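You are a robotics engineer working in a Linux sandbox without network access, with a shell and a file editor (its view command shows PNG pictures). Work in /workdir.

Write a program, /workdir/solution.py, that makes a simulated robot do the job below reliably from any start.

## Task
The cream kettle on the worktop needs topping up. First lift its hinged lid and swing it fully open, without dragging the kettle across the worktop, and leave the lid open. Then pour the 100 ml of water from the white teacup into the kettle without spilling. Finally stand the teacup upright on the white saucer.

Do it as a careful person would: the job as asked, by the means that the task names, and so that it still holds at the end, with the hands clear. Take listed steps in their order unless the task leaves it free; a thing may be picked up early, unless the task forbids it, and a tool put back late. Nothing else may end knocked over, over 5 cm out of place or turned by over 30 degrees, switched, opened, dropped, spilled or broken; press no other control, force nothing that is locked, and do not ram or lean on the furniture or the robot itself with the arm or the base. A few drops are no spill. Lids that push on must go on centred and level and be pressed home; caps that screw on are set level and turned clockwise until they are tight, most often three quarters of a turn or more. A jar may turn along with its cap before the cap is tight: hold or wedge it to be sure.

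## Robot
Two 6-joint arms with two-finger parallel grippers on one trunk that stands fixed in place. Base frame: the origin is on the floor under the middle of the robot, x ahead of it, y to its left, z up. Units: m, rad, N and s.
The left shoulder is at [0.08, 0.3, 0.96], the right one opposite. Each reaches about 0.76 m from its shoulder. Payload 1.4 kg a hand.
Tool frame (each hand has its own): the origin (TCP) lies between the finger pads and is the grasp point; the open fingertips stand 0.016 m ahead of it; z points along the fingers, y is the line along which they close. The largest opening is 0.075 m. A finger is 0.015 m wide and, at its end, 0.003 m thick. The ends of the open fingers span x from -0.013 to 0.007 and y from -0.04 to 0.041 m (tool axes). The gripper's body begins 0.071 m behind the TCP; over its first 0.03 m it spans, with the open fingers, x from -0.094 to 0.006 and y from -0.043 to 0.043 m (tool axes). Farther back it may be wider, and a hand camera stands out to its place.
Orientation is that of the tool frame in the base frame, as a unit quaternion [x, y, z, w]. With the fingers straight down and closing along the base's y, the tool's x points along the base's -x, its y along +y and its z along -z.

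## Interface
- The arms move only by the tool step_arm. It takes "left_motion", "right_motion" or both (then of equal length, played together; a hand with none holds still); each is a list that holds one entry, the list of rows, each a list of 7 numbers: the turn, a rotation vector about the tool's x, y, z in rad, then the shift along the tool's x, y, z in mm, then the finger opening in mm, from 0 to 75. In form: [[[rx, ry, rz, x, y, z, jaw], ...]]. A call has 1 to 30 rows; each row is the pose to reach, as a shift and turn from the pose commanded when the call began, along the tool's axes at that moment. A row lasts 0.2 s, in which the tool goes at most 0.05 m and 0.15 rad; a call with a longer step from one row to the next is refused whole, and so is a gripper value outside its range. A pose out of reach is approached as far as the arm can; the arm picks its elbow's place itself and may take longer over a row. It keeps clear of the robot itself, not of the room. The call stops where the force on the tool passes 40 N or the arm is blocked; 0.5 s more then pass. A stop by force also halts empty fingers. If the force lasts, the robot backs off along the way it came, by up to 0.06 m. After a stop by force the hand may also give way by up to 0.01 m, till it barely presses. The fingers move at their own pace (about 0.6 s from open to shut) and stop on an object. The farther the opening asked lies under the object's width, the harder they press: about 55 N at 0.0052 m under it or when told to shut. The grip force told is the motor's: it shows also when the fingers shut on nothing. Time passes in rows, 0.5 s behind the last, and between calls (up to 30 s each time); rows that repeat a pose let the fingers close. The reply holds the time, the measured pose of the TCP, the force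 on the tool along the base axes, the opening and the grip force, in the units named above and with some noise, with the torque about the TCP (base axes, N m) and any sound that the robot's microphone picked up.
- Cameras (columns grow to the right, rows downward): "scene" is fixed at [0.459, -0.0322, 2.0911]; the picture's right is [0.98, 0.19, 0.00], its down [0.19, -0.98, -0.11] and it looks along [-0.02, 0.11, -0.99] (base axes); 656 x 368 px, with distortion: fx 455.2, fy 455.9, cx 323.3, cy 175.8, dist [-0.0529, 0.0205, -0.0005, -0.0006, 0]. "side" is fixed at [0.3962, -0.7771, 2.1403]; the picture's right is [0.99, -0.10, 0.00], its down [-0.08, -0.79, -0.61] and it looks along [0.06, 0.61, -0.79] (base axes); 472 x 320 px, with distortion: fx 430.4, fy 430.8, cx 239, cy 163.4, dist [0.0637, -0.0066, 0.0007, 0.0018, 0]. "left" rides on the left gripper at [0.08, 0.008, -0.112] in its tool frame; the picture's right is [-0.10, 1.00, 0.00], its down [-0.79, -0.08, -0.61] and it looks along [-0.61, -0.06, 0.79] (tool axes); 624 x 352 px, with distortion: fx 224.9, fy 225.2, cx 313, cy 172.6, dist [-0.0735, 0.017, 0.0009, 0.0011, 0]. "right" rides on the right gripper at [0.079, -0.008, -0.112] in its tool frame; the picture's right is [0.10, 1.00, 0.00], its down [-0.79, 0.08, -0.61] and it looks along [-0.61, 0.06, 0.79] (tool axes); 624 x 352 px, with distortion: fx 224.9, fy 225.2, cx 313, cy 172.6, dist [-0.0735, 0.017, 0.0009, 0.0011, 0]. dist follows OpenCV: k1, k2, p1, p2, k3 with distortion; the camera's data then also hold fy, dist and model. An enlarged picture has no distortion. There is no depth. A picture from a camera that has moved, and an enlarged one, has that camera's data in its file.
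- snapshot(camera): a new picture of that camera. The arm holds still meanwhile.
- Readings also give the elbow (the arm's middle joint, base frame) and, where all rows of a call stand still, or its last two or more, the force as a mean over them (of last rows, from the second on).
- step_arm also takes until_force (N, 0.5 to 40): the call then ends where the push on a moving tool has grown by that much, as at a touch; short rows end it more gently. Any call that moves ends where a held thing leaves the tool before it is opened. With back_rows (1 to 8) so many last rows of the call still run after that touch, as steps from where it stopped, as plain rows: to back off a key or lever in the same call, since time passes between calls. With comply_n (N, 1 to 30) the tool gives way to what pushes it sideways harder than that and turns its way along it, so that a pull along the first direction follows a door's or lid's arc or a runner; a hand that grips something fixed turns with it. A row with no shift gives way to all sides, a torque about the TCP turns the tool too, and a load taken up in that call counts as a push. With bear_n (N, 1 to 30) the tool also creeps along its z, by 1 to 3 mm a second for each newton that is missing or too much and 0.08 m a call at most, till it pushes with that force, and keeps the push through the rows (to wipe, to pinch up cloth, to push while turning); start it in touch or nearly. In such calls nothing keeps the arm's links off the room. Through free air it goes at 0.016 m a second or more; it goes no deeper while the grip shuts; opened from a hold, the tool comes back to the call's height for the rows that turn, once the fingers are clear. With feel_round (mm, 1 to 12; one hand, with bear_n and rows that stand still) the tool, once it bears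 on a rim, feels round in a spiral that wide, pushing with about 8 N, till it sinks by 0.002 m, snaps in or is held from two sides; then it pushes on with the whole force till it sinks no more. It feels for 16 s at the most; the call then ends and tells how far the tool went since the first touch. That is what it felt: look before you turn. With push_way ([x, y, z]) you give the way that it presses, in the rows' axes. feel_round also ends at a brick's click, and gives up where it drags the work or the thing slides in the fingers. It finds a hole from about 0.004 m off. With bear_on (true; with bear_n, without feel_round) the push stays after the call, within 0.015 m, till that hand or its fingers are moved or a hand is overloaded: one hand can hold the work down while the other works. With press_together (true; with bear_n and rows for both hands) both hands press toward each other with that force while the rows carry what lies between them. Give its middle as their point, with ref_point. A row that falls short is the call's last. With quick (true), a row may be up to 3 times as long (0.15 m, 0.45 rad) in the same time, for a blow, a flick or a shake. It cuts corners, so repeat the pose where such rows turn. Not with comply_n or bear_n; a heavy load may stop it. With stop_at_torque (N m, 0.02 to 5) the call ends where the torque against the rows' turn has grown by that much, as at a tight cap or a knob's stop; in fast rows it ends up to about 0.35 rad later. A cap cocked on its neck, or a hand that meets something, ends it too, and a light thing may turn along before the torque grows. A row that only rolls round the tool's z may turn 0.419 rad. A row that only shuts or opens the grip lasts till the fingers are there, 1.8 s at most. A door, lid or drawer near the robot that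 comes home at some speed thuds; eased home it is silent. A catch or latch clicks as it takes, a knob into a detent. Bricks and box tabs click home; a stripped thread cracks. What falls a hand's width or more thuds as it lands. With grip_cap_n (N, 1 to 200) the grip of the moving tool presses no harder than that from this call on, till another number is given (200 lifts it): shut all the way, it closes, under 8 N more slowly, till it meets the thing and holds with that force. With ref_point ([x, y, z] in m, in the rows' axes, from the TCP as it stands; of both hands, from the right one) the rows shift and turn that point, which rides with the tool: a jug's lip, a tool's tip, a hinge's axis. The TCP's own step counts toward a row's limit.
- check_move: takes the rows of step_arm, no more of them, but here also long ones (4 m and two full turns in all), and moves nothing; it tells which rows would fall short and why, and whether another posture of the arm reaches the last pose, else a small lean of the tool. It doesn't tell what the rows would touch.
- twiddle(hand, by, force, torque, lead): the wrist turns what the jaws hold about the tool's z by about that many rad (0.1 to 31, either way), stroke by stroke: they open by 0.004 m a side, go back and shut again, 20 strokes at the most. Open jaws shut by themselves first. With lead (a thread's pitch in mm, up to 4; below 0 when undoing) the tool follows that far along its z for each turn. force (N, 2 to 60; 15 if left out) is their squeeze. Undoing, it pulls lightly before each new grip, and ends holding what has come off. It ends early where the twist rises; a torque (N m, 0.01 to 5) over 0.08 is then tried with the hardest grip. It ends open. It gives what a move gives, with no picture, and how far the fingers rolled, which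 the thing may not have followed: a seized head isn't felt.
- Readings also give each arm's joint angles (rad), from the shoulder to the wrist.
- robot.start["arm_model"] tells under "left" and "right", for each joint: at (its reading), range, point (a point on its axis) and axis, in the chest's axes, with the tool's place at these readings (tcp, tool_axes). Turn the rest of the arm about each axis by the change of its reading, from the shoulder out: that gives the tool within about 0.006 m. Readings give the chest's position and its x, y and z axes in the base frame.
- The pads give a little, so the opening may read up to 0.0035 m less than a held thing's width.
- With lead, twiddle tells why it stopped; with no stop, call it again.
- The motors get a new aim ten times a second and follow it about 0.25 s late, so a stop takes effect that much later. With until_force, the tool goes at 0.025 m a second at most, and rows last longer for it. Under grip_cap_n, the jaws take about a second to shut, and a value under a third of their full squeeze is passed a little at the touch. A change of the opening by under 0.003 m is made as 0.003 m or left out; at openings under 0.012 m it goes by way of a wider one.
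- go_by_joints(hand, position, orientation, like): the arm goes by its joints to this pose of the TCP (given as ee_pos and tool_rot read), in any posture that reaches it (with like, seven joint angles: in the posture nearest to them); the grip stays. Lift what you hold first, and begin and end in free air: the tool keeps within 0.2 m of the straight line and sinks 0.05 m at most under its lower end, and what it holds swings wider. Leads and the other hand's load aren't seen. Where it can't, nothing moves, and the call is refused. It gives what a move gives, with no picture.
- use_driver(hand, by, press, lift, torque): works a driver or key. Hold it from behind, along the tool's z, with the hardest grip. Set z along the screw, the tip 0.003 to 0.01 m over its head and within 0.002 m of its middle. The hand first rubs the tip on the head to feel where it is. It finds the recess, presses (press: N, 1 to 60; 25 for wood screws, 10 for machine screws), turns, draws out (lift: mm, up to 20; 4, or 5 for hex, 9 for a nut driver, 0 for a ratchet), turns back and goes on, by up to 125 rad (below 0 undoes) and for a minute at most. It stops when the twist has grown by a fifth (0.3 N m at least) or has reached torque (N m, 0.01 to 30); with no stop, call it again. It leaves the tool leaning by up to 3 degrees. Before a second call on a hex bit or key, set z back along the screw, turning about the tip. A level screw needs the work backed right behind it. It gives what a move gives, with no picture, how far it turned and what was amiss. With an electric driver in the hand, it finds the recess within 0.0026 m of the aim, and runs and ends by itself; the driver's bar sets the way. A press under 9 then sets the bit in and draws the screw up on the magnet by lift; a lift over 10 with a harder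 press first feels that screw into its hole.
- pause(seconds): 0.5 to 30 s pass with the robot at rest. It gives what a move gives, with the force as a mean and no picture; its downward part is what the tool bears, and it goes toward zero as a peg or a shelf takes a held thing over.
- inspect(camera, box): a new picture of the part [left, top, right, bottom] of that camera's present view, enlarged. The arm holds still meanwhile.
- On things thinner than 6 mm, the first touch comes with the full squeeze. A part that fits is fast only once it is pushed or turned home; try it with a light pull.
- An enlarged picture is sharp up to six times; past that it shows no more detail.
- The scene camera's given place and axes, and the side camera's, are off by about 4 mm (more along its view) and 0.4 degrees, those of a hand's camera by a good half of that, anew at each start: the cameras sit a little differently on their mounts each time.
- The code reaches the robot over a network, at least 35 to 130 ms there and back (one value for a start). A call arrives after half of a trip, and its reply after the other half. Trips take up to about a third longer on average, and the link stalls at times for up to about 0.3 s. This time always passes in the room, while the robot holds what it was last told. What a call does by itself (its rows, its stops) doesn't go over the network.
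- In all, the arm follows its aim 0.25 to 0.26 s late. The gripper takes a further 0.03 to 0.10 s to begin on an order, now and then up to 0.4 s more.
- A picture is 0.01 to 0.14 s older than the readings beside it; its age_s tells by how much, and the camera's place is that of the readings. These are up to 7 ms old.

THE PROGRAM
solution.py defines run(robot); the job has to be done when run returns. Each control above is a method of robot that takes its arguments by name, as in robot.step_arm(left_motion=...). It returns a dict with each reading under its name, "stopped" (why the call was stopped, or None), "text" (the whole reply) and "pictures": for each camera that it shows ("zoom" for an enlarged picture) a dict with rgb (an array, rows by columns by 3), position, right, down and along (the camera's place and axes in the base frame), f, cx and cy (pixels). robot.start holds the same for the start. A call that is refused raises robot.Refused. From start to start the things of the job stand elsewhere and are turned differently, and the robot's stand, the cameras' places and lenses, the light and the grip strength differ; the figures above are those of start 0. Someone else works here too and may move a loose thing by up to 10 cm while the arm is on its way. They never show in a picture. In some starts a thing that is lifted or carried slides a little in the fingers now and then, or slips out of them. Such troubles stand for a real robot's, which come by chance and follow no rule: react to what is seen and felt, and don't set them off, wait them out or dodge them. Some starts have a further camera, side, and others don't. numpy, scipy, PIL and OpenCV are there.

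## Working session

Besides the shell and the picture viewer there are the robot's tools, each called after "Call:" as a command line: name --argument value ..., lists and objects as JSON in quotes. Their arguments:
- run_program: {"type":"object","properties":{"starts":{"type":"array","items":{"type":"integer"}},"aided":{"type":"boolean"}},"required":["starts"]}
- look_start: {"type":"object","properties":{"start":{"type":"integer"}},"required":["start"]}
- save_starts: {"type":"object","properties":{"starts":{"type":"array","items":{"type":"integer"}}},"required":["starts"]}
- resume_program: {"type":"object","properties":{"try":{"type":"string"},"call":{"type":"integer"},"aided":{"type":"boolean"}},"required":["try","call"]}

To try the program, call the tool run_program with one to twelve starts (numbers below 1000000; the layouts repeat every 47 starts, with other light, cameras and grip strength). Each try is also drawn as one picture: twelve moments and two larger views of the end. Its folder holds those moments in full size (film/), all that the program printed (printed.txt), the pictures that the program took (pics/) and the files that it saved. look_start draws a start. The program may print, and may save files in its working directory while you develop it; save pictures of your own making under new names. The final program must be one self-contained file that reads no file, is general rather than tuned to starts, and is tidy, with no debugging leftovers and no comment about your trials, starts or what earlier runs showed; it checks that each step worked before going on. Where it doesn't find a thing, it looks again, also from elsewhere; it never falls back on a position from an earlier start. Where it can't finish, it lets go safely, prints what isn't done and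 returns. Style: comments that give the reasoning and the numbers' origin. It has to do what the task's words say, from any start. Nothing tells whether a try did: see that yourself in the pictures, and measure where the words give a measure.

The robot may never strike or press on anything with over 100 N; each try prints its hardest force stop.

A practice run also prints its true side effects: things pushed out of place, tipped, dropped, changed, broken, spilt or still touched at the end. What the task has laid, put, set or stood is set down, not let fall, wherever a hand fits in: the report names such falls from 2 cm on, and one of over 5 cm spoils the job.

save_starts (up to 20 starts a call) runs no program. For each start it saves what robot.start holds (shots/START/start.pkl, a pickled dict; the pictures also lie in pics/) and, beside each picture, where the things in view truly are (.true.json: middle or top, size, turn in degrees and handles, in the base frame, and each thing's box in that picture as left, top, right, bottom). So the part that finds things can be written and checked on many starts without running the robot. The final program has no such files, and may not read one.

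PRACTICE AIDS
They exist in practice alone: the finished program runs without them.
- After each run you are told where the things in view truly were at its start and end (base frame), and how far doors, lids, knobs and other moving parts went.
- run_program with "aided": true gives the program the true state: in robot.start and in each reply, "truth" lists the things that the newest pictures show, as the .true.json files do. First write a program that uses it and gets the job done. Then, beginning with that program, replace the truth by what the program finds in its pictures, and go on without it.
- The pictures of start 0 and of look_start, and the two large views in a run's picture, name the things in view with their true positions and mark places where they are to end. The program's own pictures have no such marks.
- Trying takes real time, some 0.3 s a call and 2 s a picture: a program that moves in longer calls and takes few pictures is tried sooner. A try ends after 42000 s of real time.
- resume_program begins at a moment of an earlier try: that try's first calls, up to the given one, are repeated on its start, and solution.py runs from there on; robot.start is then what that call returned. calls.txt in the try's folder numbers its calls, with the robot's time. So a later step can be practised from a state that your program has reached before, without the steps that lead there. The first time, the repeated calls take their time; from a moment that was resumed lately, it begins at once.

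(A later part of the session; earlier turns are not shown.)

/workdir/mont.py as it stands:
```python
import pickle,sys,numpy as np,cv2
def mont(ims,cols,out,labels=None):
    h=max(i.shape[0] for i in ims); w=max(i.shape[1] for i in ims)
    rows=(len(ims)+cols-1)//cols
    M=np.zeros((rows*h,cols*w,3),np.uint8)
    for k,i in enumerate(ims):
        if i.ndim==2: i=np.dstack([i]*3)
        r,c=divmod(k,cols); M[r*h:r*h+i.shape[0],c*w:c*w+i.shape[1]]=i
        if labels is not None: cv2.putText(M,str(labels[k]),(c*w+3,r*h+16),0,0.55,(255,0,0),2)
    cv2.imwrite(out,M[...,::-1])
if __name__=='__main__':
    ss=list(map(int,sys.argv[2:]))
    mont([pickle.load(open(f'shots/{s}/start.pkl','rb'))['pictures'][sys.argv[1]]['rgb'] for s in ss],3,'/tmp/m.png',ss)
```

```bash
cd /workdir && cat src/b_sight.py
```

```text
# ---------------------------------------------------------------------------- seeing
# A thing is drawn as convex parts: (frame it rides on, tone, points). Its outline in a picture is
# where the tone changes, and a fit moves that outline onto the picture's edges. PLAIN parts (the
# shiny spout) and HIDDEN ones (the robot) only cover what lies behind them.

DARK, CREAM, WHITE, PLAIN, HIDDEN = 1, 2, 3, 4, 5


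def model_parts():
    """For each thing, its round parts and those that tell how it is turned."""
    dome = turned(LID_PROFILE)
    cut = dome[:, 0] < LID_FRONT
    dome[cut, 2] = np.minimum(dome[cut, 2], 0.2005)
    dome[cut, 0] = LID_FRONT
    head = turned([(0.009, -KNOB_HALF), (KNOB_R, -0.002), (KNOB_R, 0.002), (0.009, KNOB_HALF)], 24, KNOB)
    stem = turned([(0.005, -0.014), (0.005, -KNOB_HALF)], 12, KNOB)
    paddle = block((-0.0127, 0.0127), (-0.0127, 0.0127), (-0.002, 0.002)) @ rot(Z, -SWITCH_YAW) + SWITCH
    spout = np.array([SPOUT_TIP, [LID_FRONT, 0.04, KETTLE_TOP], [LID_FRONT, -0.04, KETTLE_TOP], [-0.06, 0, 0.17]])
    body = turned([(0.0776, KETTLE_FOOT), (0.0771, 0.03), (0.0687, 0.11), (KETTLE_TOP_R, KETTLE_TOP)])
    foot = turned([(KETTLE_FOOT_R - 0.0004, 0.0), (KETTLE_FOOT_R, KETTLE_FOOT)])
    saucer = turned([(0.04, 0.0), (SAUCER_R, SAUCER_TOP - 0.0015), (SAUCER_R, SAUCER_TOP - 0.0005)], 64)
    cup_bar = [CUP_HANDLE_R, CUP_HANDLE_HALF_WIDTH, CUP_HANDLE_R]
    round_parts = {"kettle": [("kettle", DARK, foot), ("kettle", CREAM, body), ("lid", DARK, dome)],
                   "cup": [("cup", WHITE, turned(CUP_PROFILE))],
                   "saucer": [("saucer", WHITE, saucer)]}
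    others = {"kettle": [("kettle", PLAIN, spout), ("kettle", DARK, paddle), ("lid", DARK, head), ("lid", DARK, stem)]
              + [("kettle", DARK, rod(a, b, KETTLE_HANDLE_R)) for a, b in zip(KETTLE_HANDLE, KETTLE_HANDLE[1:])],
              "cup": [("cup", WHITE, rod(a, b, cup_bar)) for a, b in zip(CUP_HANDLE, CUP_HANDLE[1:])],
              "saucer": []}
    return round_parts, {thing: round_parts[thing] + others[thing] for thing in others}


ROUND_PARTS, PARTS = model_parts()


def gripper_parts(jaw):
    """The gripper's convex parts in its tool frame, as measured in pictures."""
    parts = [block((-0.094, 0.006), (-0.043, 0.043), (-0.085, -0.062)),
             rod(np.array([-0.044, 0, -0.1]), np.array([-0.044, 0, -0.17]), 0.03)]
    for s in (1, -1):
        finger = np.concatenate([block((-0.009, 0.007), (0.0, 0.003), (0.017,)),
                                 block((-0.094, 0.007), (0.0, 0.026), (-0.05, -0.066))])
        parts.append((finger + [0, jaw / 2, 0]) * [1, s, 1])
    return parts


class Picture:
    """One picture with its camera's data and the readings of that moment."""

    def __init__(self, camera, data, joints, jaws):
        self.camera, self.joints, self.jaws = camera, joints, jaws
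        self.pose = frame(np.array([data["right"], data["down"], data["along"]]).T, data["position"])
        self.focal = np.array([data["f"], data.get("fy", data["f"])])
        self.centre = np.array([data["cx"], data["cy"]])
        self.dist = np.asarray(data.get("dist", np.zeros(5)), float)
        self.lab = cv2.cvtColor(np.asarray(data["rgb"], np.float32) / 255, cv2.COLOR_RGB2Lab)
        self.size = np.array(self.lab.shape[1::-1])
        # Worktop and walls fill most of any view, and the dark parts have under half their lightness.
        light = cv2.GaussianBlur(self.lab[..., 0], (0, 0), 0.8)
        self.paleness = np.clip((light / np.percentile(light, 80) - 0.5) / 0.2, 0, 1)[..., None]
        self.slopes = {}

    def pixels(self, pose, points):
        """Where points appear with the camera at pose (OpenCV's lens model), and their depth."""
        local = (points - pose[:3, 3]) @ pose[:3, :3]
        xy = local[..., :2] / np.maximum(local[..., 2:], 0.01)
        x, y = xy[..., 0], xy[..., 1]
        k1, k2, p1, p2, k3 = self.dist
        r2 = np.minimum(x * x + y * y, 4.0)     # the polynomial holds only within the field of view
        gain = 1 + r2 * (k1 + r2 * (k2 + r2 * k3))
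        bent = np.stack([x * gain + 2 * p1 * x * y + p2 * (r2 + 2 * x * x),
                         y * gain + 2 * p2 * x * y + p1 * (r2 + 2 * y * y)], -1)
        return bent * self.focal + self.centre, local[..., 2]

    def inside(self, uv, border=3):
        return ((uv >= border) & (uv <= self.size - 1 - border)).all(-1)

    def at(self, image, uv):
        """An image's values at uv, interpolated."""
        flat = uv.reshape(-1, 2).astype(np.float32)
        count = len(flat)
        flat = np.resize(flat, (count // 1024 + 1, 1024, 2))    # remap takes maps of limited width
        values = cv2.remap(image, flat, None, cv2.INTER_LINEAR, borderMode=cv2.BORDER_REPLICATE)
        return values.reshape(-1, image.shape[2])[:count].reshape(uv.shape[:-1] + image.shape[2:])

    def slope(self, blur):
        """Gradients of lightness and of yellowness, in units of the picture's own grain."""
        if blur not in self.slopes:
            layers = []
            for channel, least in ((0, 0.12), (2, 0.1)):
                smooth = cv2.GaussianBlur(self.lab[..., channel], (0, 0), blur)
                pair = np.stack(np.gradient(smooth)[::-1], -1)
                layers.append(pair / max(2 * np.percentile(np.abs(pair), 40), least / blur))
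            self.slopes[blur] = np.concatenate(layers, -1).astype(np.float32)
        return self.slopes[blur]

    def edge(self, uv, normal, tone, blur):
        """Strength of the edge that a part of this tone would make at uv, less what runs across it."""
        g = self.at(self.slope(blur), uv)
        light = g[..., 0] * normal[..., 0] + g[..., 1] * normal[..., 1]
        yellow = g[..., 2] * normal[..., 0] + g[..., 3] * normal[..., 1]
        across = np.abs(g[..., 0] * normal[..., 1] - g[..., 1] * normal[..., 0])
        strength = np.where(tone == DARK, (light - across) / 4,
                            np.where(tone == CREAM, -yellow, np.abs(light) - 2 * across))
        return np.maximum(strength, 0)

    def shade_fits(self, uv, normal, tone, blur):
        """From 0 to 1: whether it is as dark or as pale just inside the outline as the tone asks."""
        pale = self.at(self.paleness, uv - (1 + blur) * normal)[..., 0]
        return np.where(tone == DARK, 1 - 0.8 * pale, 0.2 + 0.8 * pale)

    def agreement(self, uv, normal, tone, blur):
        """From 0 to 1 for each outline point; capped, so that one hard edge can't outvote the rest."""
        strength = self.edge(uv, normal, tone, blur)
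        return strength / (strength + 2.0) * self.shade_fits(uv, normal, tone, blur) * self.inside(uv)


class Outline:
    """The visible outline of some parts: the frame each point rides on, its place there, its look."""

    def __init__(self, picture, camera, frames, parts, hidden=(), spacing=4.0):
        layers = [(name, tone, points, carry(frames[name], points)) for name, tone, points in parts]
        layers += [("", HIDDEN, None, points) for points in hidden]
        eye = camera[:3, 3]

        def distance(layer):
            # Parts stacked on one axis hide each other in the order of their height from the eye.
            points = layer[3]
            level = np.clip(eye[2], points[:, 2].min(), points[:, 2].max())
            return np.linalg.norm(np.r_[points[:, :2].mean(0), level] - eye)

        layers.sort(key=distance, reverse=True)
        labels = np.full(picture.size[::-1], -1, np.int16)
        drawn = []
        for index, (name, tone, points, world) in enumerate(layers):
            uv, depth = picture.pixels(camera, world)
            ahead = depth > 0.015
            if ahead.sum() < 3 or (tone != HIDDEN and not ahead.all()):
                continue
            uv = np.clip(uv[ahead], -2000, 2000)
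            hull = cv2.convexHull(uv.astype(np.float32), returnPoints=False)[:, 0]
            cv2.fillConvexPoly(labels, np.round(uv[hull] * 8).astype(np.int32), index, shift=3)
            if tone >= PLAIN:
                cv2.polylines(labels, [np.round(uv[hull]).astype(np.int32)], True, index, 4)
                continue
            ends = np.r_[hull, hull[0]]
            run = np.r_[0, np.cumsum(np.linalg.norm(np.diff(uv[ends], axis=0), axis=1))]
            steps = np.arange(0, run[-1], max(spacing, run[-1] / 150))
            local = np.stack([np.interp(steps, run, points[ends, k]) for k in range(3)], -1)
            way = unit(np.diff(uv[ends], axis=0))[np.searchsorted(run, steps, "right") - 1]
            drawn.append((index, name, tone, local, np.stack([way[:, 1], -way[:, 0]], -1)))

        self.labels, self.size = labels, picture.size
        self.tones = np.array([layer[1] for layer in layers] + [0])
        self.owners = np.array([layer[0] for layer in layers] + [""])
        columns = [(np.zeros(0, "U6"), np.zeros(0, int), np.zeros((0, 3)), np.zeros((0, 2)))]
        for index, name, tone, local, normal in drawn:
            uv = picture.pixels(camera, carry(frames[name], local))[0]
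            within, beyond = self.label(uv - 1.5 * normal), self.label(uv + 2 * normal)
            behind = self.tones[beyond]
            shows = picture.inside(uv) & (within == index) & (behind < PLAIN)
            shows &= (behind != tone) | ((tone == WHITE) & (self.owners[beyond] != name))
            shows &= behind != DARK
            count = shows.sum()
            columns.append((np.full(count, name), np.full(count, tone), local[shows], normal[shows]))
        self.rides, self.tone, self.local, self.normal = (np.concatenate(c) for c in zip(*columns))

    def label(self, uv):
        spot = np.clip(np.round(uv).astype(int), 0, self.size - 1)
        return self.labels[spot[..., 1], spot[..., 0]]

    def of(self, thing):
        return (self.rides == thing) | ((self.rides == "lid") & (thing == "kettle"))

    def points(self, frames):
        world = np.empty_like(self.local)
        for name in set(self.rides):
            mine = self.rides == name
            world[mine] = carry(frames[name], self.local[mine])
        return world


def six(across, up, lean, turn):
    """Spreads of a pose: level shift, upward shift, lean and turn about the upright."""
    return np.array([across, across, up, lean, lean, turn])


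class Sight:
    """An iterated Kalman filter over the things' poses and the errors of the arms and cameras."""

    # Constant joint offsets, a shift at the arm's foot and one at the tool, and the elbow's sag
    # explain the hands' true poses to about 2 mm and 0.35 degrees; "play" stands for the rest and
    # fades as the arm moves on. The cameras' spreads are those that the robot's description gives.
    PLAY = deg([0.15, 0.15, 0.2, 0.3, 0.3, 0.3])
    ARM_SPREADS = {"joints": deg([0.8, 1.0, 2.2, 3.5, 2.2, 3.0]), "foot": np.full(3, 0.012),
                   "tool": np.full(3, 0.004), "sag": deg([1.0]), "play": PLAY,
                   "mount": six(0.0015, 0.002, deg(0.25), deg(0.25))}
    FIXED_CAMERA = six(0.004, 0.007, deg(0.4), deg(0.4))

    def __init__(self):
        spreads = {thing: np.full(6, 1e-4) for thing in PARTS}
        spreads["lid"] = np.array([1e-3])
        spreads.update({camera: self.FIXED_CAMERA for camera in ("scene", "side")})
        spreads.update({(hand, k): v for hand in SIDE for k, v in self.ARM_SPREADS.items()})
        ends = np.cumsum([len(v) for v in spreads.values()])
        self.slot = {k: np.arange(e - len(v), e) for (k, v), e in zip(spreads.items(), ends)}
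        self.mean = np.zeros(ends[-1])
        self.cov = np.diag(np.concatenate(list(spreads.values())) ** 2)
        self.base = {}          # the pose from which each known thing's six numbers count
        self.holder = None      # the hand whose tool frame carries the cup's base pose
        self.seen_at = {}
        self.random = np.random.default_rng(0)

    # ---- what is known

    def reset(self, key, spread, value=0.0):
        i = self.slot[key]
        self.cov[i, :] = self.cov[:, i] = 0.0
        self.cov[i, i], self.mean[i] = np.square(spread), value

    def loosen(self, key, spread):
        i = self.slot[key]
        self.cov[i, i] += np.square(spread)

    def put(self, thing, pose, spread, holder=None):
        self.base[thing] = pose
        self.reset(thing, np.maximum(spread, 1e-4))
        if thing == "cup":
            self.holder = holder

    def spread(self, key):
        return np.sqrt(self.cov.diagonal()[self.slot[key]])

    @property
    def lid(self):
        return float(self.mean[self.slot["lid"]][0])

    def pose(self, thing, x=None):
        """A thing's pose in the base frame; for a held cup, in the holder's tool frame."""
        return self.base[thing] @ small_pose((self.mean if x is None else x)[self.slot[thing]])

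    def offsets(self, hand, q, x):
        # The sag goes with the forearm's lever about the elbow.
        error = x[self.slot[hand, "joints"]] + x[self.slot[hand, "play"]] + np.zeros_like(q)
        error[..., 2] += x[self.slot[hand, "sag"]][0] * np.sin(q[..., 1] + q[..., 2] - FOREARM_BEND)
        return error

    def arm(self, hand, q, x=None):
        """Like forward(), but where the arm truly is at these joint readings."""
        x = self.mean if x is None else x
        tool, joints, axis = forward(hand, q + self.offsets(hand, q, x))
        foot = x[self.slot[hand, "foot"]]
        return shift(foot) @ tool @ shift(x[self.slot[hand, "tool"]]), joints + foot, axis

    def readings_for(self, hand, T):
        """Like solve(), but the joint readings at which the tool truly has these poses."""
        x = self.mean
        q = solve(hand, shift(-x[self.slot[hand, "foot"]]) @ T @ shift(-x[self.slot[hand, "tool"]]))
        readings = q[0] - self.offsets(hand, q[0], x)
        room = np.minimum(readings - JOINT_LOW, JOINT_HIGH - readings).min(-1)
        return readings, np.minimum(np.minimum(room, q[1]), readings[..., 2] - FOREARM_BEND - LEAST_ELBOW)

    def frames(self, joints, x=None):
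        x = self.mean if x is None else x
        frames = {thing: self.pose(thing, x) for thing in self.base}
        if "kettle" in frames:
            frames["lid"] = frames["kettle"] @ lid_swing(x[self.slot["lid"]][0])
        if self.holder:
            frames["cup"] = self.arm(self.holder, joints[self.holder], x)[0] @ frames["cup"]
        return frames

    def camera(self, picture, x=None):
        x, name = self.mean if x is None else x, picture.camera
        if name not in SIDE:
            return picture.pose @ small_pose(x[self.slot[name]])
        q = picture.joints[name]
        mount = inverse(forward(name, q)[0]) @ picture.pose @ small_pose(x[self.slot[name, "mount"]])
        return self.arm(name, q, x)[0] @ mount

    def robot_parts(self, picture):
        parts = []
        for hand in SIDE:
            tool, joints, _ = self.arm(hand, picture.joints[hand])
            parts += [carry(tool, part) for part in gripper_parts(picture.jaws[hand])]
            if hand != picture.camera:
                parts += [rod(a, b, 0.045) for a, b in zip(joints, joints[1:])]
        return parts

    # ---- fitting

    def fade_play(self, picture):
        for hand in SIDE:
            q, i = picture.joints[hand], self.slot[hand, "play"]
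            kept = np.exp(-np.linalg.norm(q - self.seen_at.get(hand, q)) / 0.8)
            self.mean[i] *= kept
            self.cov[i, :] *= kept
            self.cov[:, i] *= kept
            self.cov[i, i] += (1 - kept ** 2) * self.PLAY ** 2
            self.seen_at[hand] = q

    def fit(self, picture, things):
        """Fit these things to a picture. Gives the new mean and covariance, and for each thing the
        share of its visible outline that lies on edges, with that outline's length in pixels."""
        self.fade_play(picture)
        keys = list(things) + ["lid"] * ("kettle" in things)
        keys += [picture.camera] if picture.camera not in SIDE else []
        for hand in sorted({picture.camera, self.holder if "cup" in things else None} & set(SIDE)):
            keys += [(hand, k) for k in self.ARM_SPREADS]
        active = np.concatenate([self.slot[k] for k in keys])
        prior = self.cov[np.ix_(active, active)]
        stiffness = np.linalg.inv(prior)
        gain = self.cov[:, active] @ stiffness
        hidden = self.robot_parts(picture)
        parts = [p for thing in things for p in PARTS[thing]]
        parts += [(n, PLAIN, p) for thing in self.base if thing not in things for n, _, p in PARTS[thing]]

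        def linearise(change, spacing):
            x = self.mean + gain @ change
            outline = Outline(picture, self.camera(picture, x), self.frames(picture.joints, x), parts, hidden, spacing)

            def where(x):
                return picture.pixels(self.camera(picture, x), outline.points(self.frames(picture.joints, x)))

            uv, depth = where(x)
            slopes = [(where(x + 1e-5 * (np.arange(len(x)) == i))[0] - uv) / 1e-5 for i in active]
            return outline, uv, picture.focal[0] / np.maximum(depth, 0.02) / 1000, np.stack(slopes, -1)

        # Coarse to fine: random draws from what is still possible, scored on blurred edges.
        change, cloud, nothing = np.zeros(len(active)), prior, (self.mean, self.cov, {t: (0.0, 0) for t in things})
        for blur, draws in ((4.0, 4000), (2.5, 2000), (1.5, 1000), (1.0, 600)):
            outline, uv, _, J = linearise(change, 6.0)
            if len(uv) < 10:
                return nothing
            tried = self.random.standard_normal((draws, len(active))) @ np.linalg.cholesky(cloud).T
            tried[0] = 0.0
            moved = uv + (tried @ J.reshape(-1, len(active)).T).reshape(draws, -1, 2)
            cost = (((change + tried) @ stiffness) * (change + tried)).sum(1)
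            score = picture.agreement(moved, outline.normal, outline.tone, blur).sum(1)
            along = np.einsum("pi,pij->pj", outline.normal, J)
            pinned = np.linalg.inv(stiffness + 2 * along.T @ along / len(uv) / blur ** 2)
            # Only the part of the best draw that shows in the picture is kept; the rest is chance.
            shows = along.T @ along
            change = np.linalg.solve(stiffness + shows, shows @ (change + tried[np.argmax(score - 0.1 * cost)]))
            cloud = (pinned + pinned.T) / 2

        # Then Gauss-Newton on the nearest edge along each point's normal. A point is good to half
        # a pixel or half a millimetre, and the errors of neighbouring points go together.
        for reach in (4.0, 3.0, 2.0, 2.0):
            outline, uv, per_mm, J = linearise(change, 4.0)
            if len(uv) < 10:
                return nothing
            noise = np.maximum(0.6, 0.5 * per_mm)
            offsets = noise[:, None] * np.linspace(-1.5, 1.5, 25) * reach
            normal, tone = outline.normal[:, None], outline.tone[:, None]
            strength = picture.edge(uv[:, None] + offsets[..., None] * normal, normal, tone, 0.8)
            peak = strength.argmax(1)
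            miss = offsets[np.arange(len(uv)), peak]
            found = (peak > 0) & (peak < 24) & (strength.max(1) > 1.5)
            found &= picture.shade_fits(uv, outline.normal, outline.tone, 1.0) > 0.3
            along = np.einsum("pi,pij->pj", outline.normal, J)
            step = np.zeros(len(active))
            for _ in range(4):
                weight = found / (1 + ((miss - along @ step) / noise) ** 2) / noise ** 2 / 6
                information = stiffness + along.T @ (weight[:, None] * along)
                step = np.linalg.solve(information, along.T @ (weight * miss) - stiffness @ change)
            change = change + step
        found &= np.abs(miss - along @ step) < 2 * noise
        cov = self.cov - gain @ (prior - np.linalg.inv(information)) @ gain.T
        support = {t: (found[outline.of(t)].sum() / max(outline.of(t).sum(), 1), 4 * outline.of(t).sum())
                   for t in things}
        self.last = (outline, found)
        return self.mean + gain @ change, (cov + cov.T) / 2, support

    # ---- searching

    def water(self, picture, places):
        """How much greener (Lab units) than its rim the inside of a cup at these places looks:
        3 to 6 with water in it, about 0 without. It needs a view from well above."""
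        camera = self.camera(picture)
        inside, rim = (picture.at(picture.lab, picture.pixels(camera, places[:, None] + turned([ring], 12))[0])
                       for ring in ((0.012, 0.045), (CUP_R, CUP_TOP)))
        return np.median(rim[..., 1], 1) - np.median(inside[..., 1], 1)

    def search(self, picture, thing, low, high, count=3, full=False):
        """The likeliest poses of a standing thing between two corners, best first, with scores."""
        camera, frames = self.camera(picture), self.frames(picture.joints)
        hidden = self.robot_parts(picture)
        hidden += [carry(frames[n], p) for other in self.base if other != thing and other != "saucer"
                   for n, _, p in PARTS[other]]

        def scores(x, y, yaw, parts, shifts, blur):
            own = {thing: standing(x, y, yaw), "lid": standing(x, y, yaw) @ lid_swing(self.lid)}
            outline = Outline(picture, camera, own, parts, (), 4.0)
            if len(outline.local) < 10:
                return np.zeros(len(shifts))
            pick = np.linspace(0, len(outline.local) - 1, min(len(outline.local), 200)).astype(int)
            uv = picture.pixels(camera, outline.points(own)[pick] + shifts[:, None])[0]
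            seen = picture.inside(uv) & (cover.label(uv) < 0)
            votes = picture.agreement(uv, outline.normal[pick], outline.tone[pick], blur) * seen
            # What is hidden neither counts for a place nor fully against it.
            share = votes.sum(1) / (0.5 * seen.sum(1) + 0.5 * len(pick))
            if full and picture.camera not in SIDE:
                share *= np.clip(self.water(picture, shifts + [x, y, WORKTOP]) / 2.0, 0.4, 1.0)
            return share

        cover = Outline(picture, camera, {}, [], hidden)
        middle = np.r_[(np.asarray(low) + high) / 2, WORKTOP]
        per_m = picture.focal[0] / np.linalg.norm(middle - camera[:3, 3])
        pace, tile = 0.003, 0.12
        blur = float(np.clip(np.round(per_m * pace * 0.6, 1), 1.0, 3.0))
        round_parts = [p for p in ROUND_PARTS[thing] if p[0] != "lid" or self.lid < deg(10)]
        shifts = block(*[np.arange(-tile / 2, tile / 2, pace)] * 2, (0.0,))
        spots, marks = [], []
        for x, y in zip(*grid(*(np.arange(a + tile / 2, b + tile / 2, tile) for a, b in zip(low, high)))):
            spots.append(shifts[:, :2] + [x, y])
            marks.append(scores(x, y, 0.0, round_parts, shifts, blur))
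        spots, marks = np.concatenate(spots), np.concatenate(marks)
        marks[(spots > high).any(1)] = 0.0
        results = []
        near = block(*[np.arange(-0.006, 0.0061, 0.0015)] * 2, (0.0,))
        yaws = deg(np.arange(0, 360, 6)) if len(PARTS[thing]) > 1 else [0.0]
        for _ in range(count):
            spot = spots[marks.argmax()]
            marks[np.linalg.norm(spots - spot, axis=1) < 0.025] = 0.0
            table = np.array([scores(*spot, yaw, PARTS[thing], near, blur) for yaw in yaws])
            i, j = np.unravel_index(table.argmax(), table.shape)
            results.append((table[i, j], standing(*(spot + near[j, :2]), yaws[i])))
        return sorted(results, key=lambda result: -result[0])
```

```bash
cd /workdir && cat src/c_room.py src/e_rig.py dev/tail.py dev/ex3.py lib.py
```

```text
# ---------------------------------------------------------------------------- clearances

def hand_balls(jaw):
    """The hand as balls (x, y, z, radius) in its tool frame; the fingers' balls come first."""
    fingers = []
    for z, back, thick in ((0.0145, -0.008, 0.003), (0.005, -0.019, 0.006), (-0.008, -0.032, 0.010),
                           (-0.026, -0.05, 0.015), (-0.043, -0.075, 0.021), (-0.055, -0.094, 0.025)):
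        r = thick / 2
        for x in np.linspace(back + r, 0.006 - r, 3 if z > -0.03 else 4):
            fingers += [(x, s * (jaw / 2 + r), z, r) for s in (1, -1)]
    rail = [(x, y, -0.074, 0.014) for x in (-0.082, -0.044, -0.006) for y in (-0.032, 0.0, 0.032)]
    motors = [(-0.044, 0, z, 0.033) for z in (-0.1, -0.135, -0.166)] + [(-0.08, 0, -0.097, 0.018)]
    camera = [(0.087, 0, -0.12, 0.019)] + [(x, 0, -0.12, 0.009) for x in (0.0, 0.02, 0.04, 0.06)]
    return np.array(fingers + rail + motors + camera)


def cup_balls():
    """The cup as balls (x, y, z, radius) in its own frame."""
    wall = turned([(r - 0.003, np.clip(z, 0.003, CUP_TOP - 0.003)) for r, z in CUP_PROFILE[::2] + CUP_PROFILE[-1:]], 14)
    return np.r_[np.c_[wall, np.full(len(wall), 0.003)], np.c_[CUP_HANDLE, np.full(len(CUP_HANDLE), 0.006)]]


CUP_BALLS = cup_balls()


def arm_balls(joints, axis):
    """Centres and radii of balls that cover the links, from what forward() gives."""
    mix = np.array([[0.5, 0.5, 0, 0], [0, 1, 0, 0], [0, 0.75, 0.25, 0], [0, 0.5, 0.5, 0], [0, 0.25, 0.75, 0],
                    [0, 0, 1, 0], [0, 0, 0, 1]])
    centres = mix @ joints
    centres[..., -1, :] += 0.05 * axis      # the last wrist motor stands out along its axis
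    return centres, np.array([0.045, 0.06, 0.06, 0.052, 0.045, 0.046, 0.04])


def to_bars(points, corners):
    """Distance from points to a chain of straight bars."""
    distance = np.inf
    for a, b in zip(corners, corners[1:]):
        share = np.clip((points - a) @ (b - a) / ((b - a) @ (b - a)), 0, 1)
        distance = np.minimum(distance, np.linalg.norm(points - a - share[..., None] * (b - a), axis=-1))
    return distance


def to_corner(a, b):
    """Distance to the region where both a and b are negative."""
    return np.hypot(np.maximum(a, 0), np.maximum(b, 0)) + np.minimum(np.maximum(a, b), 0)


def to_kettle(p):
    r, z = np.hypot(p[..., 0], p[..., 1]), p[..., 2]
    wall = np.interp(z, [0.03, KETTLE_TOP], [KETTLE_FOOT_R, KETTLE_TOP_R])
    spout = to_corner(to_bars(p, np.array([[-0.045, 0, 0.16], [-0.066, 0, 0.197]])) - 0.018, z - SPOUT_TIP[2])
    return np.minimum.reduce([to_corner(r - wall, z - KETTLE_TOP), spout,
                              to_bars(p, KETTLE_HANDLE[[0, 1, 3, 4, 6, 7]]) - KETTLE_HANDLE_R - 0.002,
                              to_bars(p, np.array([SWITCH * [0.6, 0.6, 1], SWITCH])) - 0.025])


def to_lid(p):
    r = np.hypot(p[..., 0], p[..., 1])
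    top = np.interp(r, *np.array(LID_PROFILE[:0:-1]).T)
    return to_corner(np.maximum(r - LID_R, LID_FRONT - p[..., 0]), np.maximum(p[..., 2] - top, KETTLE_TOP - p[..., 2]))


def to_knob(p):
    p = p - KNOB
    return to_corner(np.hypot(p[..., 0], p[..., 1]) - KNOB_R, np.abs(p[..., 2] + 0.005) - KNOB_HALF - 0.005)


def to_cup(p):
    wall = np.interp(p[..., 2], *np.array(CUP_PROFILE).T[::-1])
    return to_corner(np.hypot(p[..., 0], p[..., 1]) - wall, np.maximum(p[..., 2] - CUP_TOP, -p[..., 2]))


def to_cup_handle(p):
    return to_bars(p, CUP_HANDLE[[0, 1, 2, 3, 5]]) - CUP_HANDLE_HALF_WIDTH


def to_saucer(p):
    return to_corner(np.hypot(p[..., 0], p[..., 1]) - SAUCER_R, p[..., 2] - SAUCER_TOP)


class Room:
    """What one arm has to keep clear of: the fittings, the things where they stand, the other arm."""

    # The fittings were measured in the fixed cameras' pictures, from the worktop's front edge:
    # the wall cupboard's handles begin 0.25 m behind it at a height of 1.45 m, bottles stand from
    # 0.46 m behind it, the coffee machine from 0.23 m behind it and well right of the saucer.
    LOW_THINGS = 0.025      # the kettle's base and the like lie flatter than this

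    def __init__(self, sight, hand, edge, other_joints, lid=None):
        self.sight, self.hand, self.edge = sight, hand, edge
        other = "left" if hand == "right" else "right"
        tool, joints, _ = sight.arm(other, other_joints)
        self.other = np.r_[joints, carry(tool, np.array([[-0.02, 0, -0.03], [0.05, 0, -0.12]]))]
        self.poses = {thing: sight.pose(thing) for thing in sight.base if thing != "cup" or not sight.holder}
        self.lid = sight.lid if lid is None else lid

    def distance(self, points, skip=(), lid=None):
        """Distance from points (..., n, 3) to the nearest obstacle not named in skip."""
        x, y, z = np.moveaxis(points, -1, 0)
        found = [to_corner(self.edge + 0.24 - x, 1.445 - z), self.edge + 0.46 - x,
                 to_bars(points, self.other) - 0.075, np.hypot(x, y) - 0.07]
        if "worktop" not in skip:
            found.append(z - WORKTOP - self.LOW_THINGS)
        local = {thing: carry(inverse(pose), points) for thing, pose in self.poses.items()}
        if "kettle" in local:
            on_lid = carry(inverse(lid_swing(self.lid if lid is None else lid)), local["kettle"])
            found += [measure(p) for name, measure, p in (("kettle", to_kettle, local["kettle"]), ("lid", to_lid, on_lid),
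                                                          ("knob", to_knob, on_lid)) if name not in skip]
        if "cup" in local:
            found += [measure(local["cup"]) for name, measure in (("cup", to_cup), ("cup handle", to_cup_handle))
                      if name not in skip]
        if "saucer" in local:
            found.append(to_corner(self.edge + 0.22 - x, np.maximum(y - self.poses["saucer"][1, 3] + 0.19, z - 1.2)))
            if "saucer" not in skip:
                found.append(to_saucer(local["saucer"]))
        return np.minimum.reduce(found)

    def clearance(self, q, jaw, touching=(), cup=None, resting=(), lid=None):
        """Least clearance of the arm at joint readings q (..., 6). The fingers may be at the things
        named in touching. cup is a held cup's pose in the tool frame; it may be at those in resting."""
        tool, joints, axis = self.sight.arm(self.hand, q)
        balls = hand_balls(jaw)
        fingers = np.abs(balls[:, 1]) >= jaw / 2 + balls[:, 3] - 1e-9
        fingers &= balls[:, 2] > -0.05
        centres, radii = arm_balls(joints, axis)
        groups = [(carry(tool, balls[fingers, :3]), balls[fingers, 3], touching),
                  (np.concatenate([carry(tool, balls[~fingers, :3]), centres], -2), np.r_[balls[~fingers, 3], radii], ())]
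        if cup is not None:
            groups.append((carry(tool @ cup, CUP_BALLS[:, :3]), CUP_BALLS[:, 3], resting))
        least = np.minimum.reduce([(self.distance(p, skip, lid) - r).min(-1) for p, r, skip in groups])
        # The camera on its stalk can reach the arm's own links when the wrist is folded.
        lens = carry(tool, np.array([[0.087, 0, -0.12]]))
        return np.minimum(least, (np.linalg.norm(centres[..., :6, :] - lens, axis=-1) - radii[:6]).min(-1) - 0.01)


def between(a, b, count):
    """Poses on the straight way from a to b."""
    share = np.linspace(0, 1, count)[:, None]
    turn = to_vector(b[:3, :3] @ a[:3, :3].T)
    return frame(from_vector(share * turn) @ a[:3, :3], a[:3, 3] + share * (b[:3, 3] - a[:3, 3]))


def gap(a, b):
    """Distance and angle between poses."""
    cosine = ((a[..., :3, :3] * b[..., :3, :3]).sum((-1, -2)) - 1) / 2
    return np.linalg.norm(a[..., :3, 3] - b[..., :3, 3], axis=-1), np.arccos(np.clip(cosine, -1, 1))


def find_route(start, goal, stations, leg, length):
    """The first clear way straight, by one station or by two; leg gives joint paths or None."""
    direct = leg(start, goal)
    if direct is not None:
        return direct
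    outs, ins = [], []
    for station in sorted(stations, key=lambda s: length(start, s) + length(s, goal))[:120]:
        first, last = leg(start, station), leg(station, goal)
        if first is not None and last is not None:
            return np.r_[first, last]
        outs += [(station, first)] * (first is not None)
        ins += [(station, last)] * (last is not None)
    pairs = sorted(((a, b) for a in outs[:15] for b in ins[:15]), key=lambda pair: length(pair[0][0], pair[1][0]))
    for (a, first), (b, last) in pairs:
        middle = leg(a, b)
        if middle is not None:
            return np.r_[first, middle, last]
    return None


TRAVEL_GAP = 0.025      # kept on the way: about twice the worst error of tracking and calibration
JOINT_ROOM = 0.04       # kept to the joints' ends, for corrections


def gaps_hold(clear, wanted):
    """Whether a path keeps the wanted clearance; from and to tighter ends it may build up slowly."""
    steps = np.arange(len(clear)) * 0.0015
    needed = np.minimum(wanted, np.minimum(clear[0] + steps, clear[-1] + steps[::-1]) - 0.004)
    return bool((clear >= needed).all())


def free_route(room, start, goal, jaw, wanted=TRAVEL_GAP):
    """Joint path of an empty hand."""
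    def leg(a, b):
        path = np.linspace(a, b, int(np.abs((b - a) * [2.5, 2.5, 2, 1, 1, 0.6]).max() / 0.06) + 3)
        return path if gaps_hold(room.clearance(path, jaw), wanted) else None

    random = np.random.default_rng(1)
    stations = start + random.uniform(0, 1, (600, 1)) * (goal - start)
    stations += random.normal(0, 1, (600, 6)) * [0.3, 0.4, 0.35, 0.4, 0.3, 0.3] - [0, 0.2, 0, 0, 0, 0]
    stations = np.clip(stations, JOINT_LOW + [0, 0.6, 0.6, 0, 0, 0] + 0.15, JOINT_HIGH - [0, 0, 0.4, 0, 0, 0] - 0.15)
    stations = stations[room.clearance(stations, jaw) > wanted + 0.01]
    return find_route(start, goal, stations, leg, lambda a, b: np.linalg.norm((b - a) * [2, 2, 1.5, 1, 1, 0.6]))


def cup_route(room, grip, start, goal, wanted=TRAVEL_GAP):
    """Joint path that carries the cup between two upright poses and keeps it upright."""
    def joints(cups):
        q, space = room.sight.readings_for(room.hand, cups @ inverse(grip))
        return q, space, room.clearance(q, CUP_WALL, cup=grip)

    def leg(a, b):
        distance, angle = gap(a, b)
        q, space, clear = joints(between(a, b, int(max(distance / 0.015, angle / 0.08)) + 3))
        fine = space.min() >= min(JOINT_ROOM, space[0], space[-1]) and np.abs(np.diff(q, axis=0)).max() < 0.35
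        return q if fine and gaps_hold(clear, wanted) else None

    random = np.random.default_rng(1)
    line = between(start, goal, 800)
    stations = frame(rot(Z, random.normal(0, 0.4, 800)) @ line[:, :3, :3],
                     line[:, :3, 3] + random.normal(0, 1, (800, 3)) * [0.08, 0.08, 0.07] + [-0.03, 0, 0.05])
    _, space, clear = joints(stations)
    return find_route(start, goal, stations[(space > 0.1) & (clear > wanted + 0.005)], leg,
                      lambda a, b: np.dot(gap(a, b), [1, 0.1]))


# ---------------------------------------------------------------------------- the robot

class Setback(Exception):
    """A step didn't work; the message says why."""


class Rig:
    """The robot's calls, in terms of joint paths, true poses and pictures."""

    def __init__(self, robot):
        self.robot, self.reading, self.sight = robot, robot.start, Sight()
        self.jaw = {hand: JAW_OPEN for hand in SIDE}
        self.fixed_cameras = [c for c in ("scene", "side") if c in robot.start["pictures"]]

    def joints(self, hand):
        return np.delete(np.array(self.reading[hand + "_joint angles"], float), 2)

    def tool(self, hand):
        return self.sight.arm(hand, self.joints(hand))[0]

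    def width(self, hand):
        return self.reading[hand + "_width"]

    def note(self, reply):
        if "left_joint angles" in reply and "right_joint angles" in reply:
            self.reading = reply
        return reply

    def wrap(self, camera, data):
        return Picture(camera, data, {h: self.joints(h) for h in SIDE}, {h: self.width(h) for h in SIDE})

    def snapshot(self, camera):
        return self.wrap(camera, self.note(self.robot.snapshot(camera=camera))["pictures"][camera])

    def close_up(self, camera, point, radius):
        """A fixed camera's enlarged picture of a ball round point; None if that's out of its view."""
        whole = self.wrap(camera, self.robot.start["pictures"][camera])
        uv, depth = whole.pixels(self.sight.camera(whole), np.asarray(point)[None])
        half = radius * whole.focal[0] / depth[0]
        if not whole.inside(uv[0], 0):
            return None
        box = np.r_[np.maximum(uv[0] - half, 0), np.minimum(uv[0] + half, whole.size)]
        reply = self.note(self.robot.inspect(camera=camera, box=[int(round(v)) for v in box]))
        return self.wrap(camera, reply["pictures"]["zoom"])

    def send(self, hand, poses, origin, **options):
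        """Rows count from the last command, so taking them from the measured pose (origin) keeps
        whatever lead the command needs against sag and friction."""
        steps = inverse(origin) @ poses
        rows = np.c_[to_vector(steps[:, :3, :3]), 1000 * steps[:, :3, 3], np.full(len(steps), 1000 * self.jaw[hand])]
        return self.note(self.robot.step_arm(**{hand + "_motion": [rows.tolist()]}, **options))["stopped"]

    def follow(self, hand, path, speed=0.2, spin=0.6, **options):
        """Run along a joint path from where the arm is, easing in and out. Gives why it stopped, if so."""
        path = np.r_[self.joints(hand)[None], np.atleast_2d(path)]
        poses = forward(hand, path)[0]
        distance, angle = gap(poses[:-1], poses[1:])
        clock = np.r_[0, np.cumsum(np.maximum(distance / speed, angle / spin) + 1e-6)]
        # Rows last 0.2 s; the pace rises over the first three of a call and falls over its last three.
        calls = int(clock[-1] / 0.2 / 26) + 1
        count = int(np.ceil(clock[-1] / calls / 0.2)) + 3
        pace = np.minimum(np.minimum(np.arange(1, count + 1), np.arange(count, 0, -1)), 4.0)
        origin = poses[0]
        for call in range(calls):
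            times = (call + np.cumsum(pace) / pace.sum()) * clock[-1] / calls
            rows = forward(hand, np.stack([np.interp(times, clock, joint) for joint in path.T], -1))[0]
            stopped = self.send(hand, rows, origin, **options)
            if stopped:
                return stopped
            origin = rows[-1]
        return None

    def glide(self, hand, poses, **how):
        """Follow true tool poses, or go straight to a single one."""
        if poses.ndim == 2:
            poses = between(self.tool(hand), poses, 12)[1:]
        q, space = self.sight.readings_for(hand, poses)
        if space.min() < -0.15:
            raise Setback("the %s arm can't reach that far" % hand)
        return self.follow(hand, q, **how)

    def settle(self, hand, pose, within=0.0015, tries=3):
        """Friction leaves the tool some millimetres short; ask for the rest until it is there."""
        for _ in range(tries):
            distance, angle = gap(self.tool(hand), pose)
            if distance < within and angle < deg(1.5):
                break
            self.glide(hand, pose, speed=0.05)

    def set_jaw(self, hand, jaw, force=200, rows=5):
        self.jaw[hand] = jaw
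        self.send(hand, np.tile(np.eye(4), (rows, 1, 1)), np.eye(4), grip_cap_n=force)


import pickle
LOG=[]
_wrap=Rig.wrap
def _w(self,camera,data):
    P=_wrap(self,camera,data)
    if not any(data is d for d in self.robot.start['pictures'].values()):
        LOG.append(dict(cam=camera,pic=data,tag='',truth=self.reading.get('truth'),read={k:v for k,v in self.reading.items() if k not in('pictures','truth','text','arm_model')})); P.entry=LOG[-1]
    return P
Rig.wrap=_w
def save(): pickle.dump(LOG,open('log.pkl','wb'))
def run(robot):
  try:
    G=Rig(robot); S=G.sight
    park={h:solve(h,frame(aim(0.9*SIDE[h],0.8,0),[0.25,0.55*SIDE[h],1.12]))[0] for h in SIDE}
    for h in SIDE:
        G.glide(h,shift([-.02,0,.1])@G.tool(h)); G.follow(h,np.linspace(G.joints(h),park[h],20))
    P=G.snapshot('scene'); print(list(G.reading)[:8])
    for th in PARTS:
        S.put(th,S.search(P,th,(0.33,-0.58),(0.84,0.56),full=th=='cup')[0][1],six(.01,0,0,.1))
    def look(P,things):
        m,c,sup=S.fit(P,things); S.mean,S.cov=m,c; print(P.camera,{k:(round(float(v[0]),2),int(v[1])) for k,v in sup.items()},'K',np.round(S.pose('kettle')[:3,3],4),'lid %.1f'%np.degrees(S.lid))
    def tr(tag):
        G.snapshot('scene'); T={t['name']:t for t in G.reading['truth']}; print(tag,'lid',T['kettle lid']['now'],'pivot',T['kettle lid']['pivot'],T['kettle']['yaw'],T['kettle']['tilt'],'w',G.width(h),G.reading[h+'_finger_force'],G.reading[h+'_contact_force'])
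    look(G.close_up('scene',S.pose('kettle')[:3,3]+.1*Z,.16),['kettle'])
    h='right'; room=Room(S,h,0.43,G.joints('left'))
    def go(T):
        q,sp=S.readings_for(h,T); path=free_route(room,G.joints(h),q,G.jaw[h]); print('space %.2f'%sp,len(path)); G.follow(h,path)
    for T in (frame(aim(0.7,0.6,0),[.40,-.15,1.1]),frame(aim(0.5,0.9,0.9),[.45,-.03,1.15])):
        go(T); look(G.snapshot(h),['kettle','saucer','cup'])
    def grip(): return frame(aim(deg(35)-np.arctan2(S.pose('kettle')[1,0],S.pose('kettle')[0,0]),deg(65),0),KNOB)@shift([0.001,0,-0.005])
    g=grip(); G.set_jaw(h,0.05)
    go(S.pose('kettle')@g@shift([0,0,-.06])); look(G.snapshot(h),['kettle'])
    G.glide(h,S.pose('kettle')@g@shift([0,0,-.025]),speed=.06); look(G.snapshot(h),['kettle'])
    G.glide(h,S.pose('kettle')@g,speed=.04); G.settle(h,S.pose('kettle')@g); look(G.snapshot(h),['kettle'])
    G.set_jaw(h,0.0,10,8); tr('grip'); G.snapshot(h)
    K=S.pose('kettle'); g=inverse(K)@G.tool(h); a0=0
    for a in (10,20,35):
        print(G.glide(h,K@lid_swing(deg(np.linspace(a0,a,6)[1:]))@g,speed=.03,spin=.3)); a0=a; tr(a)
    G.snapshot(h); G.set_jaw(h,0.05); tr('released'); G.note(robot.pause(seconds=5)); tr('later'); G.snapshot(h)
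    G.set_jaw(h,0.0,10,8); tr('grip')
    for a in (50,65,75,82,86):
        T=K@lid_swing(deg(np.linspace(a0,a,6)[1:]))@g; print(S.readings_for(h,T)[1].min(),G.glide(h,T,speed=.03,spin=.3)); a0=a; tr(a)
    G.snapshot(h); G.set_jaw(h,0.05); tr('released'); G.glide(h,G.tool(h)@shift([0,0,-.08])); tr('away'); G.snapshot(h)
    G.close_up('side',K[:3,3]+.2*Z,.14); G.close_up('scene',K[:3,3]+.2*Z,.14)
  finally: save()
import glob,pickle
for _f in sorted(glob.glob('/workdir/src/[a-y]_*.py')): exec(compile(open(_f).read(),_f,'exec'))
from mont import mont
def loadr(n,s): return pickle.load(open(f'/workdir/runs/{n:03d}_start{s}/log.pkl','rb'))
def mkpic(e):
    r=e['read']; P=Picture(e['cam'],e['pic'],{h:np.delete(r[h+'_joint angles'],2) for h in SIDE},{h:r[h+'_width'] for h in SIDE}); P.rgb=e['pic']['rgb']; return P
def truth_frames(s):
    from tab import truth
    t=truth(s%47); k=t['kettle lid']; yaw=np.arctan2(-k['axis'][0],k['axis'][1]); yaw=deg(t['kettle']['yaw'])
    K=standing(*k['centre'][:2],yaw); cy=deg(t['teacup']['yaw']); c=np.array(t['teacup']['centre'])-0.013*heading(cy)
    return {'kettle':K,'lid':K,'cup':standing(c[0],c[1],cy),'saucer':standing(*t['saucer']['centre'][:2])}
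def draw(P,cam,frames,o,s=1,ok=None):
    im=cv2.resize(P.rgb,None,fx=s,fy=s,interpolation=cv2.INTER_CUBIC) if s!=1 else P.rgb.copy()
    uv=P.pixels(cam,o.points(frames))[0]
    for i,(u,v) in enumerate(uv):
        c=(255,0,0) if ok is not None and not ok[i] else (0,200,0)
        x,y=int(round((u+.5)*s-.5)),int(round((v+.5)*s-.5))
        if 0<=x<im.shape[1]-1 and 0<=y<im.shape[0]-1: im[y:y+(2 if s>1 else 1),x:x+2]=c
    return im
```

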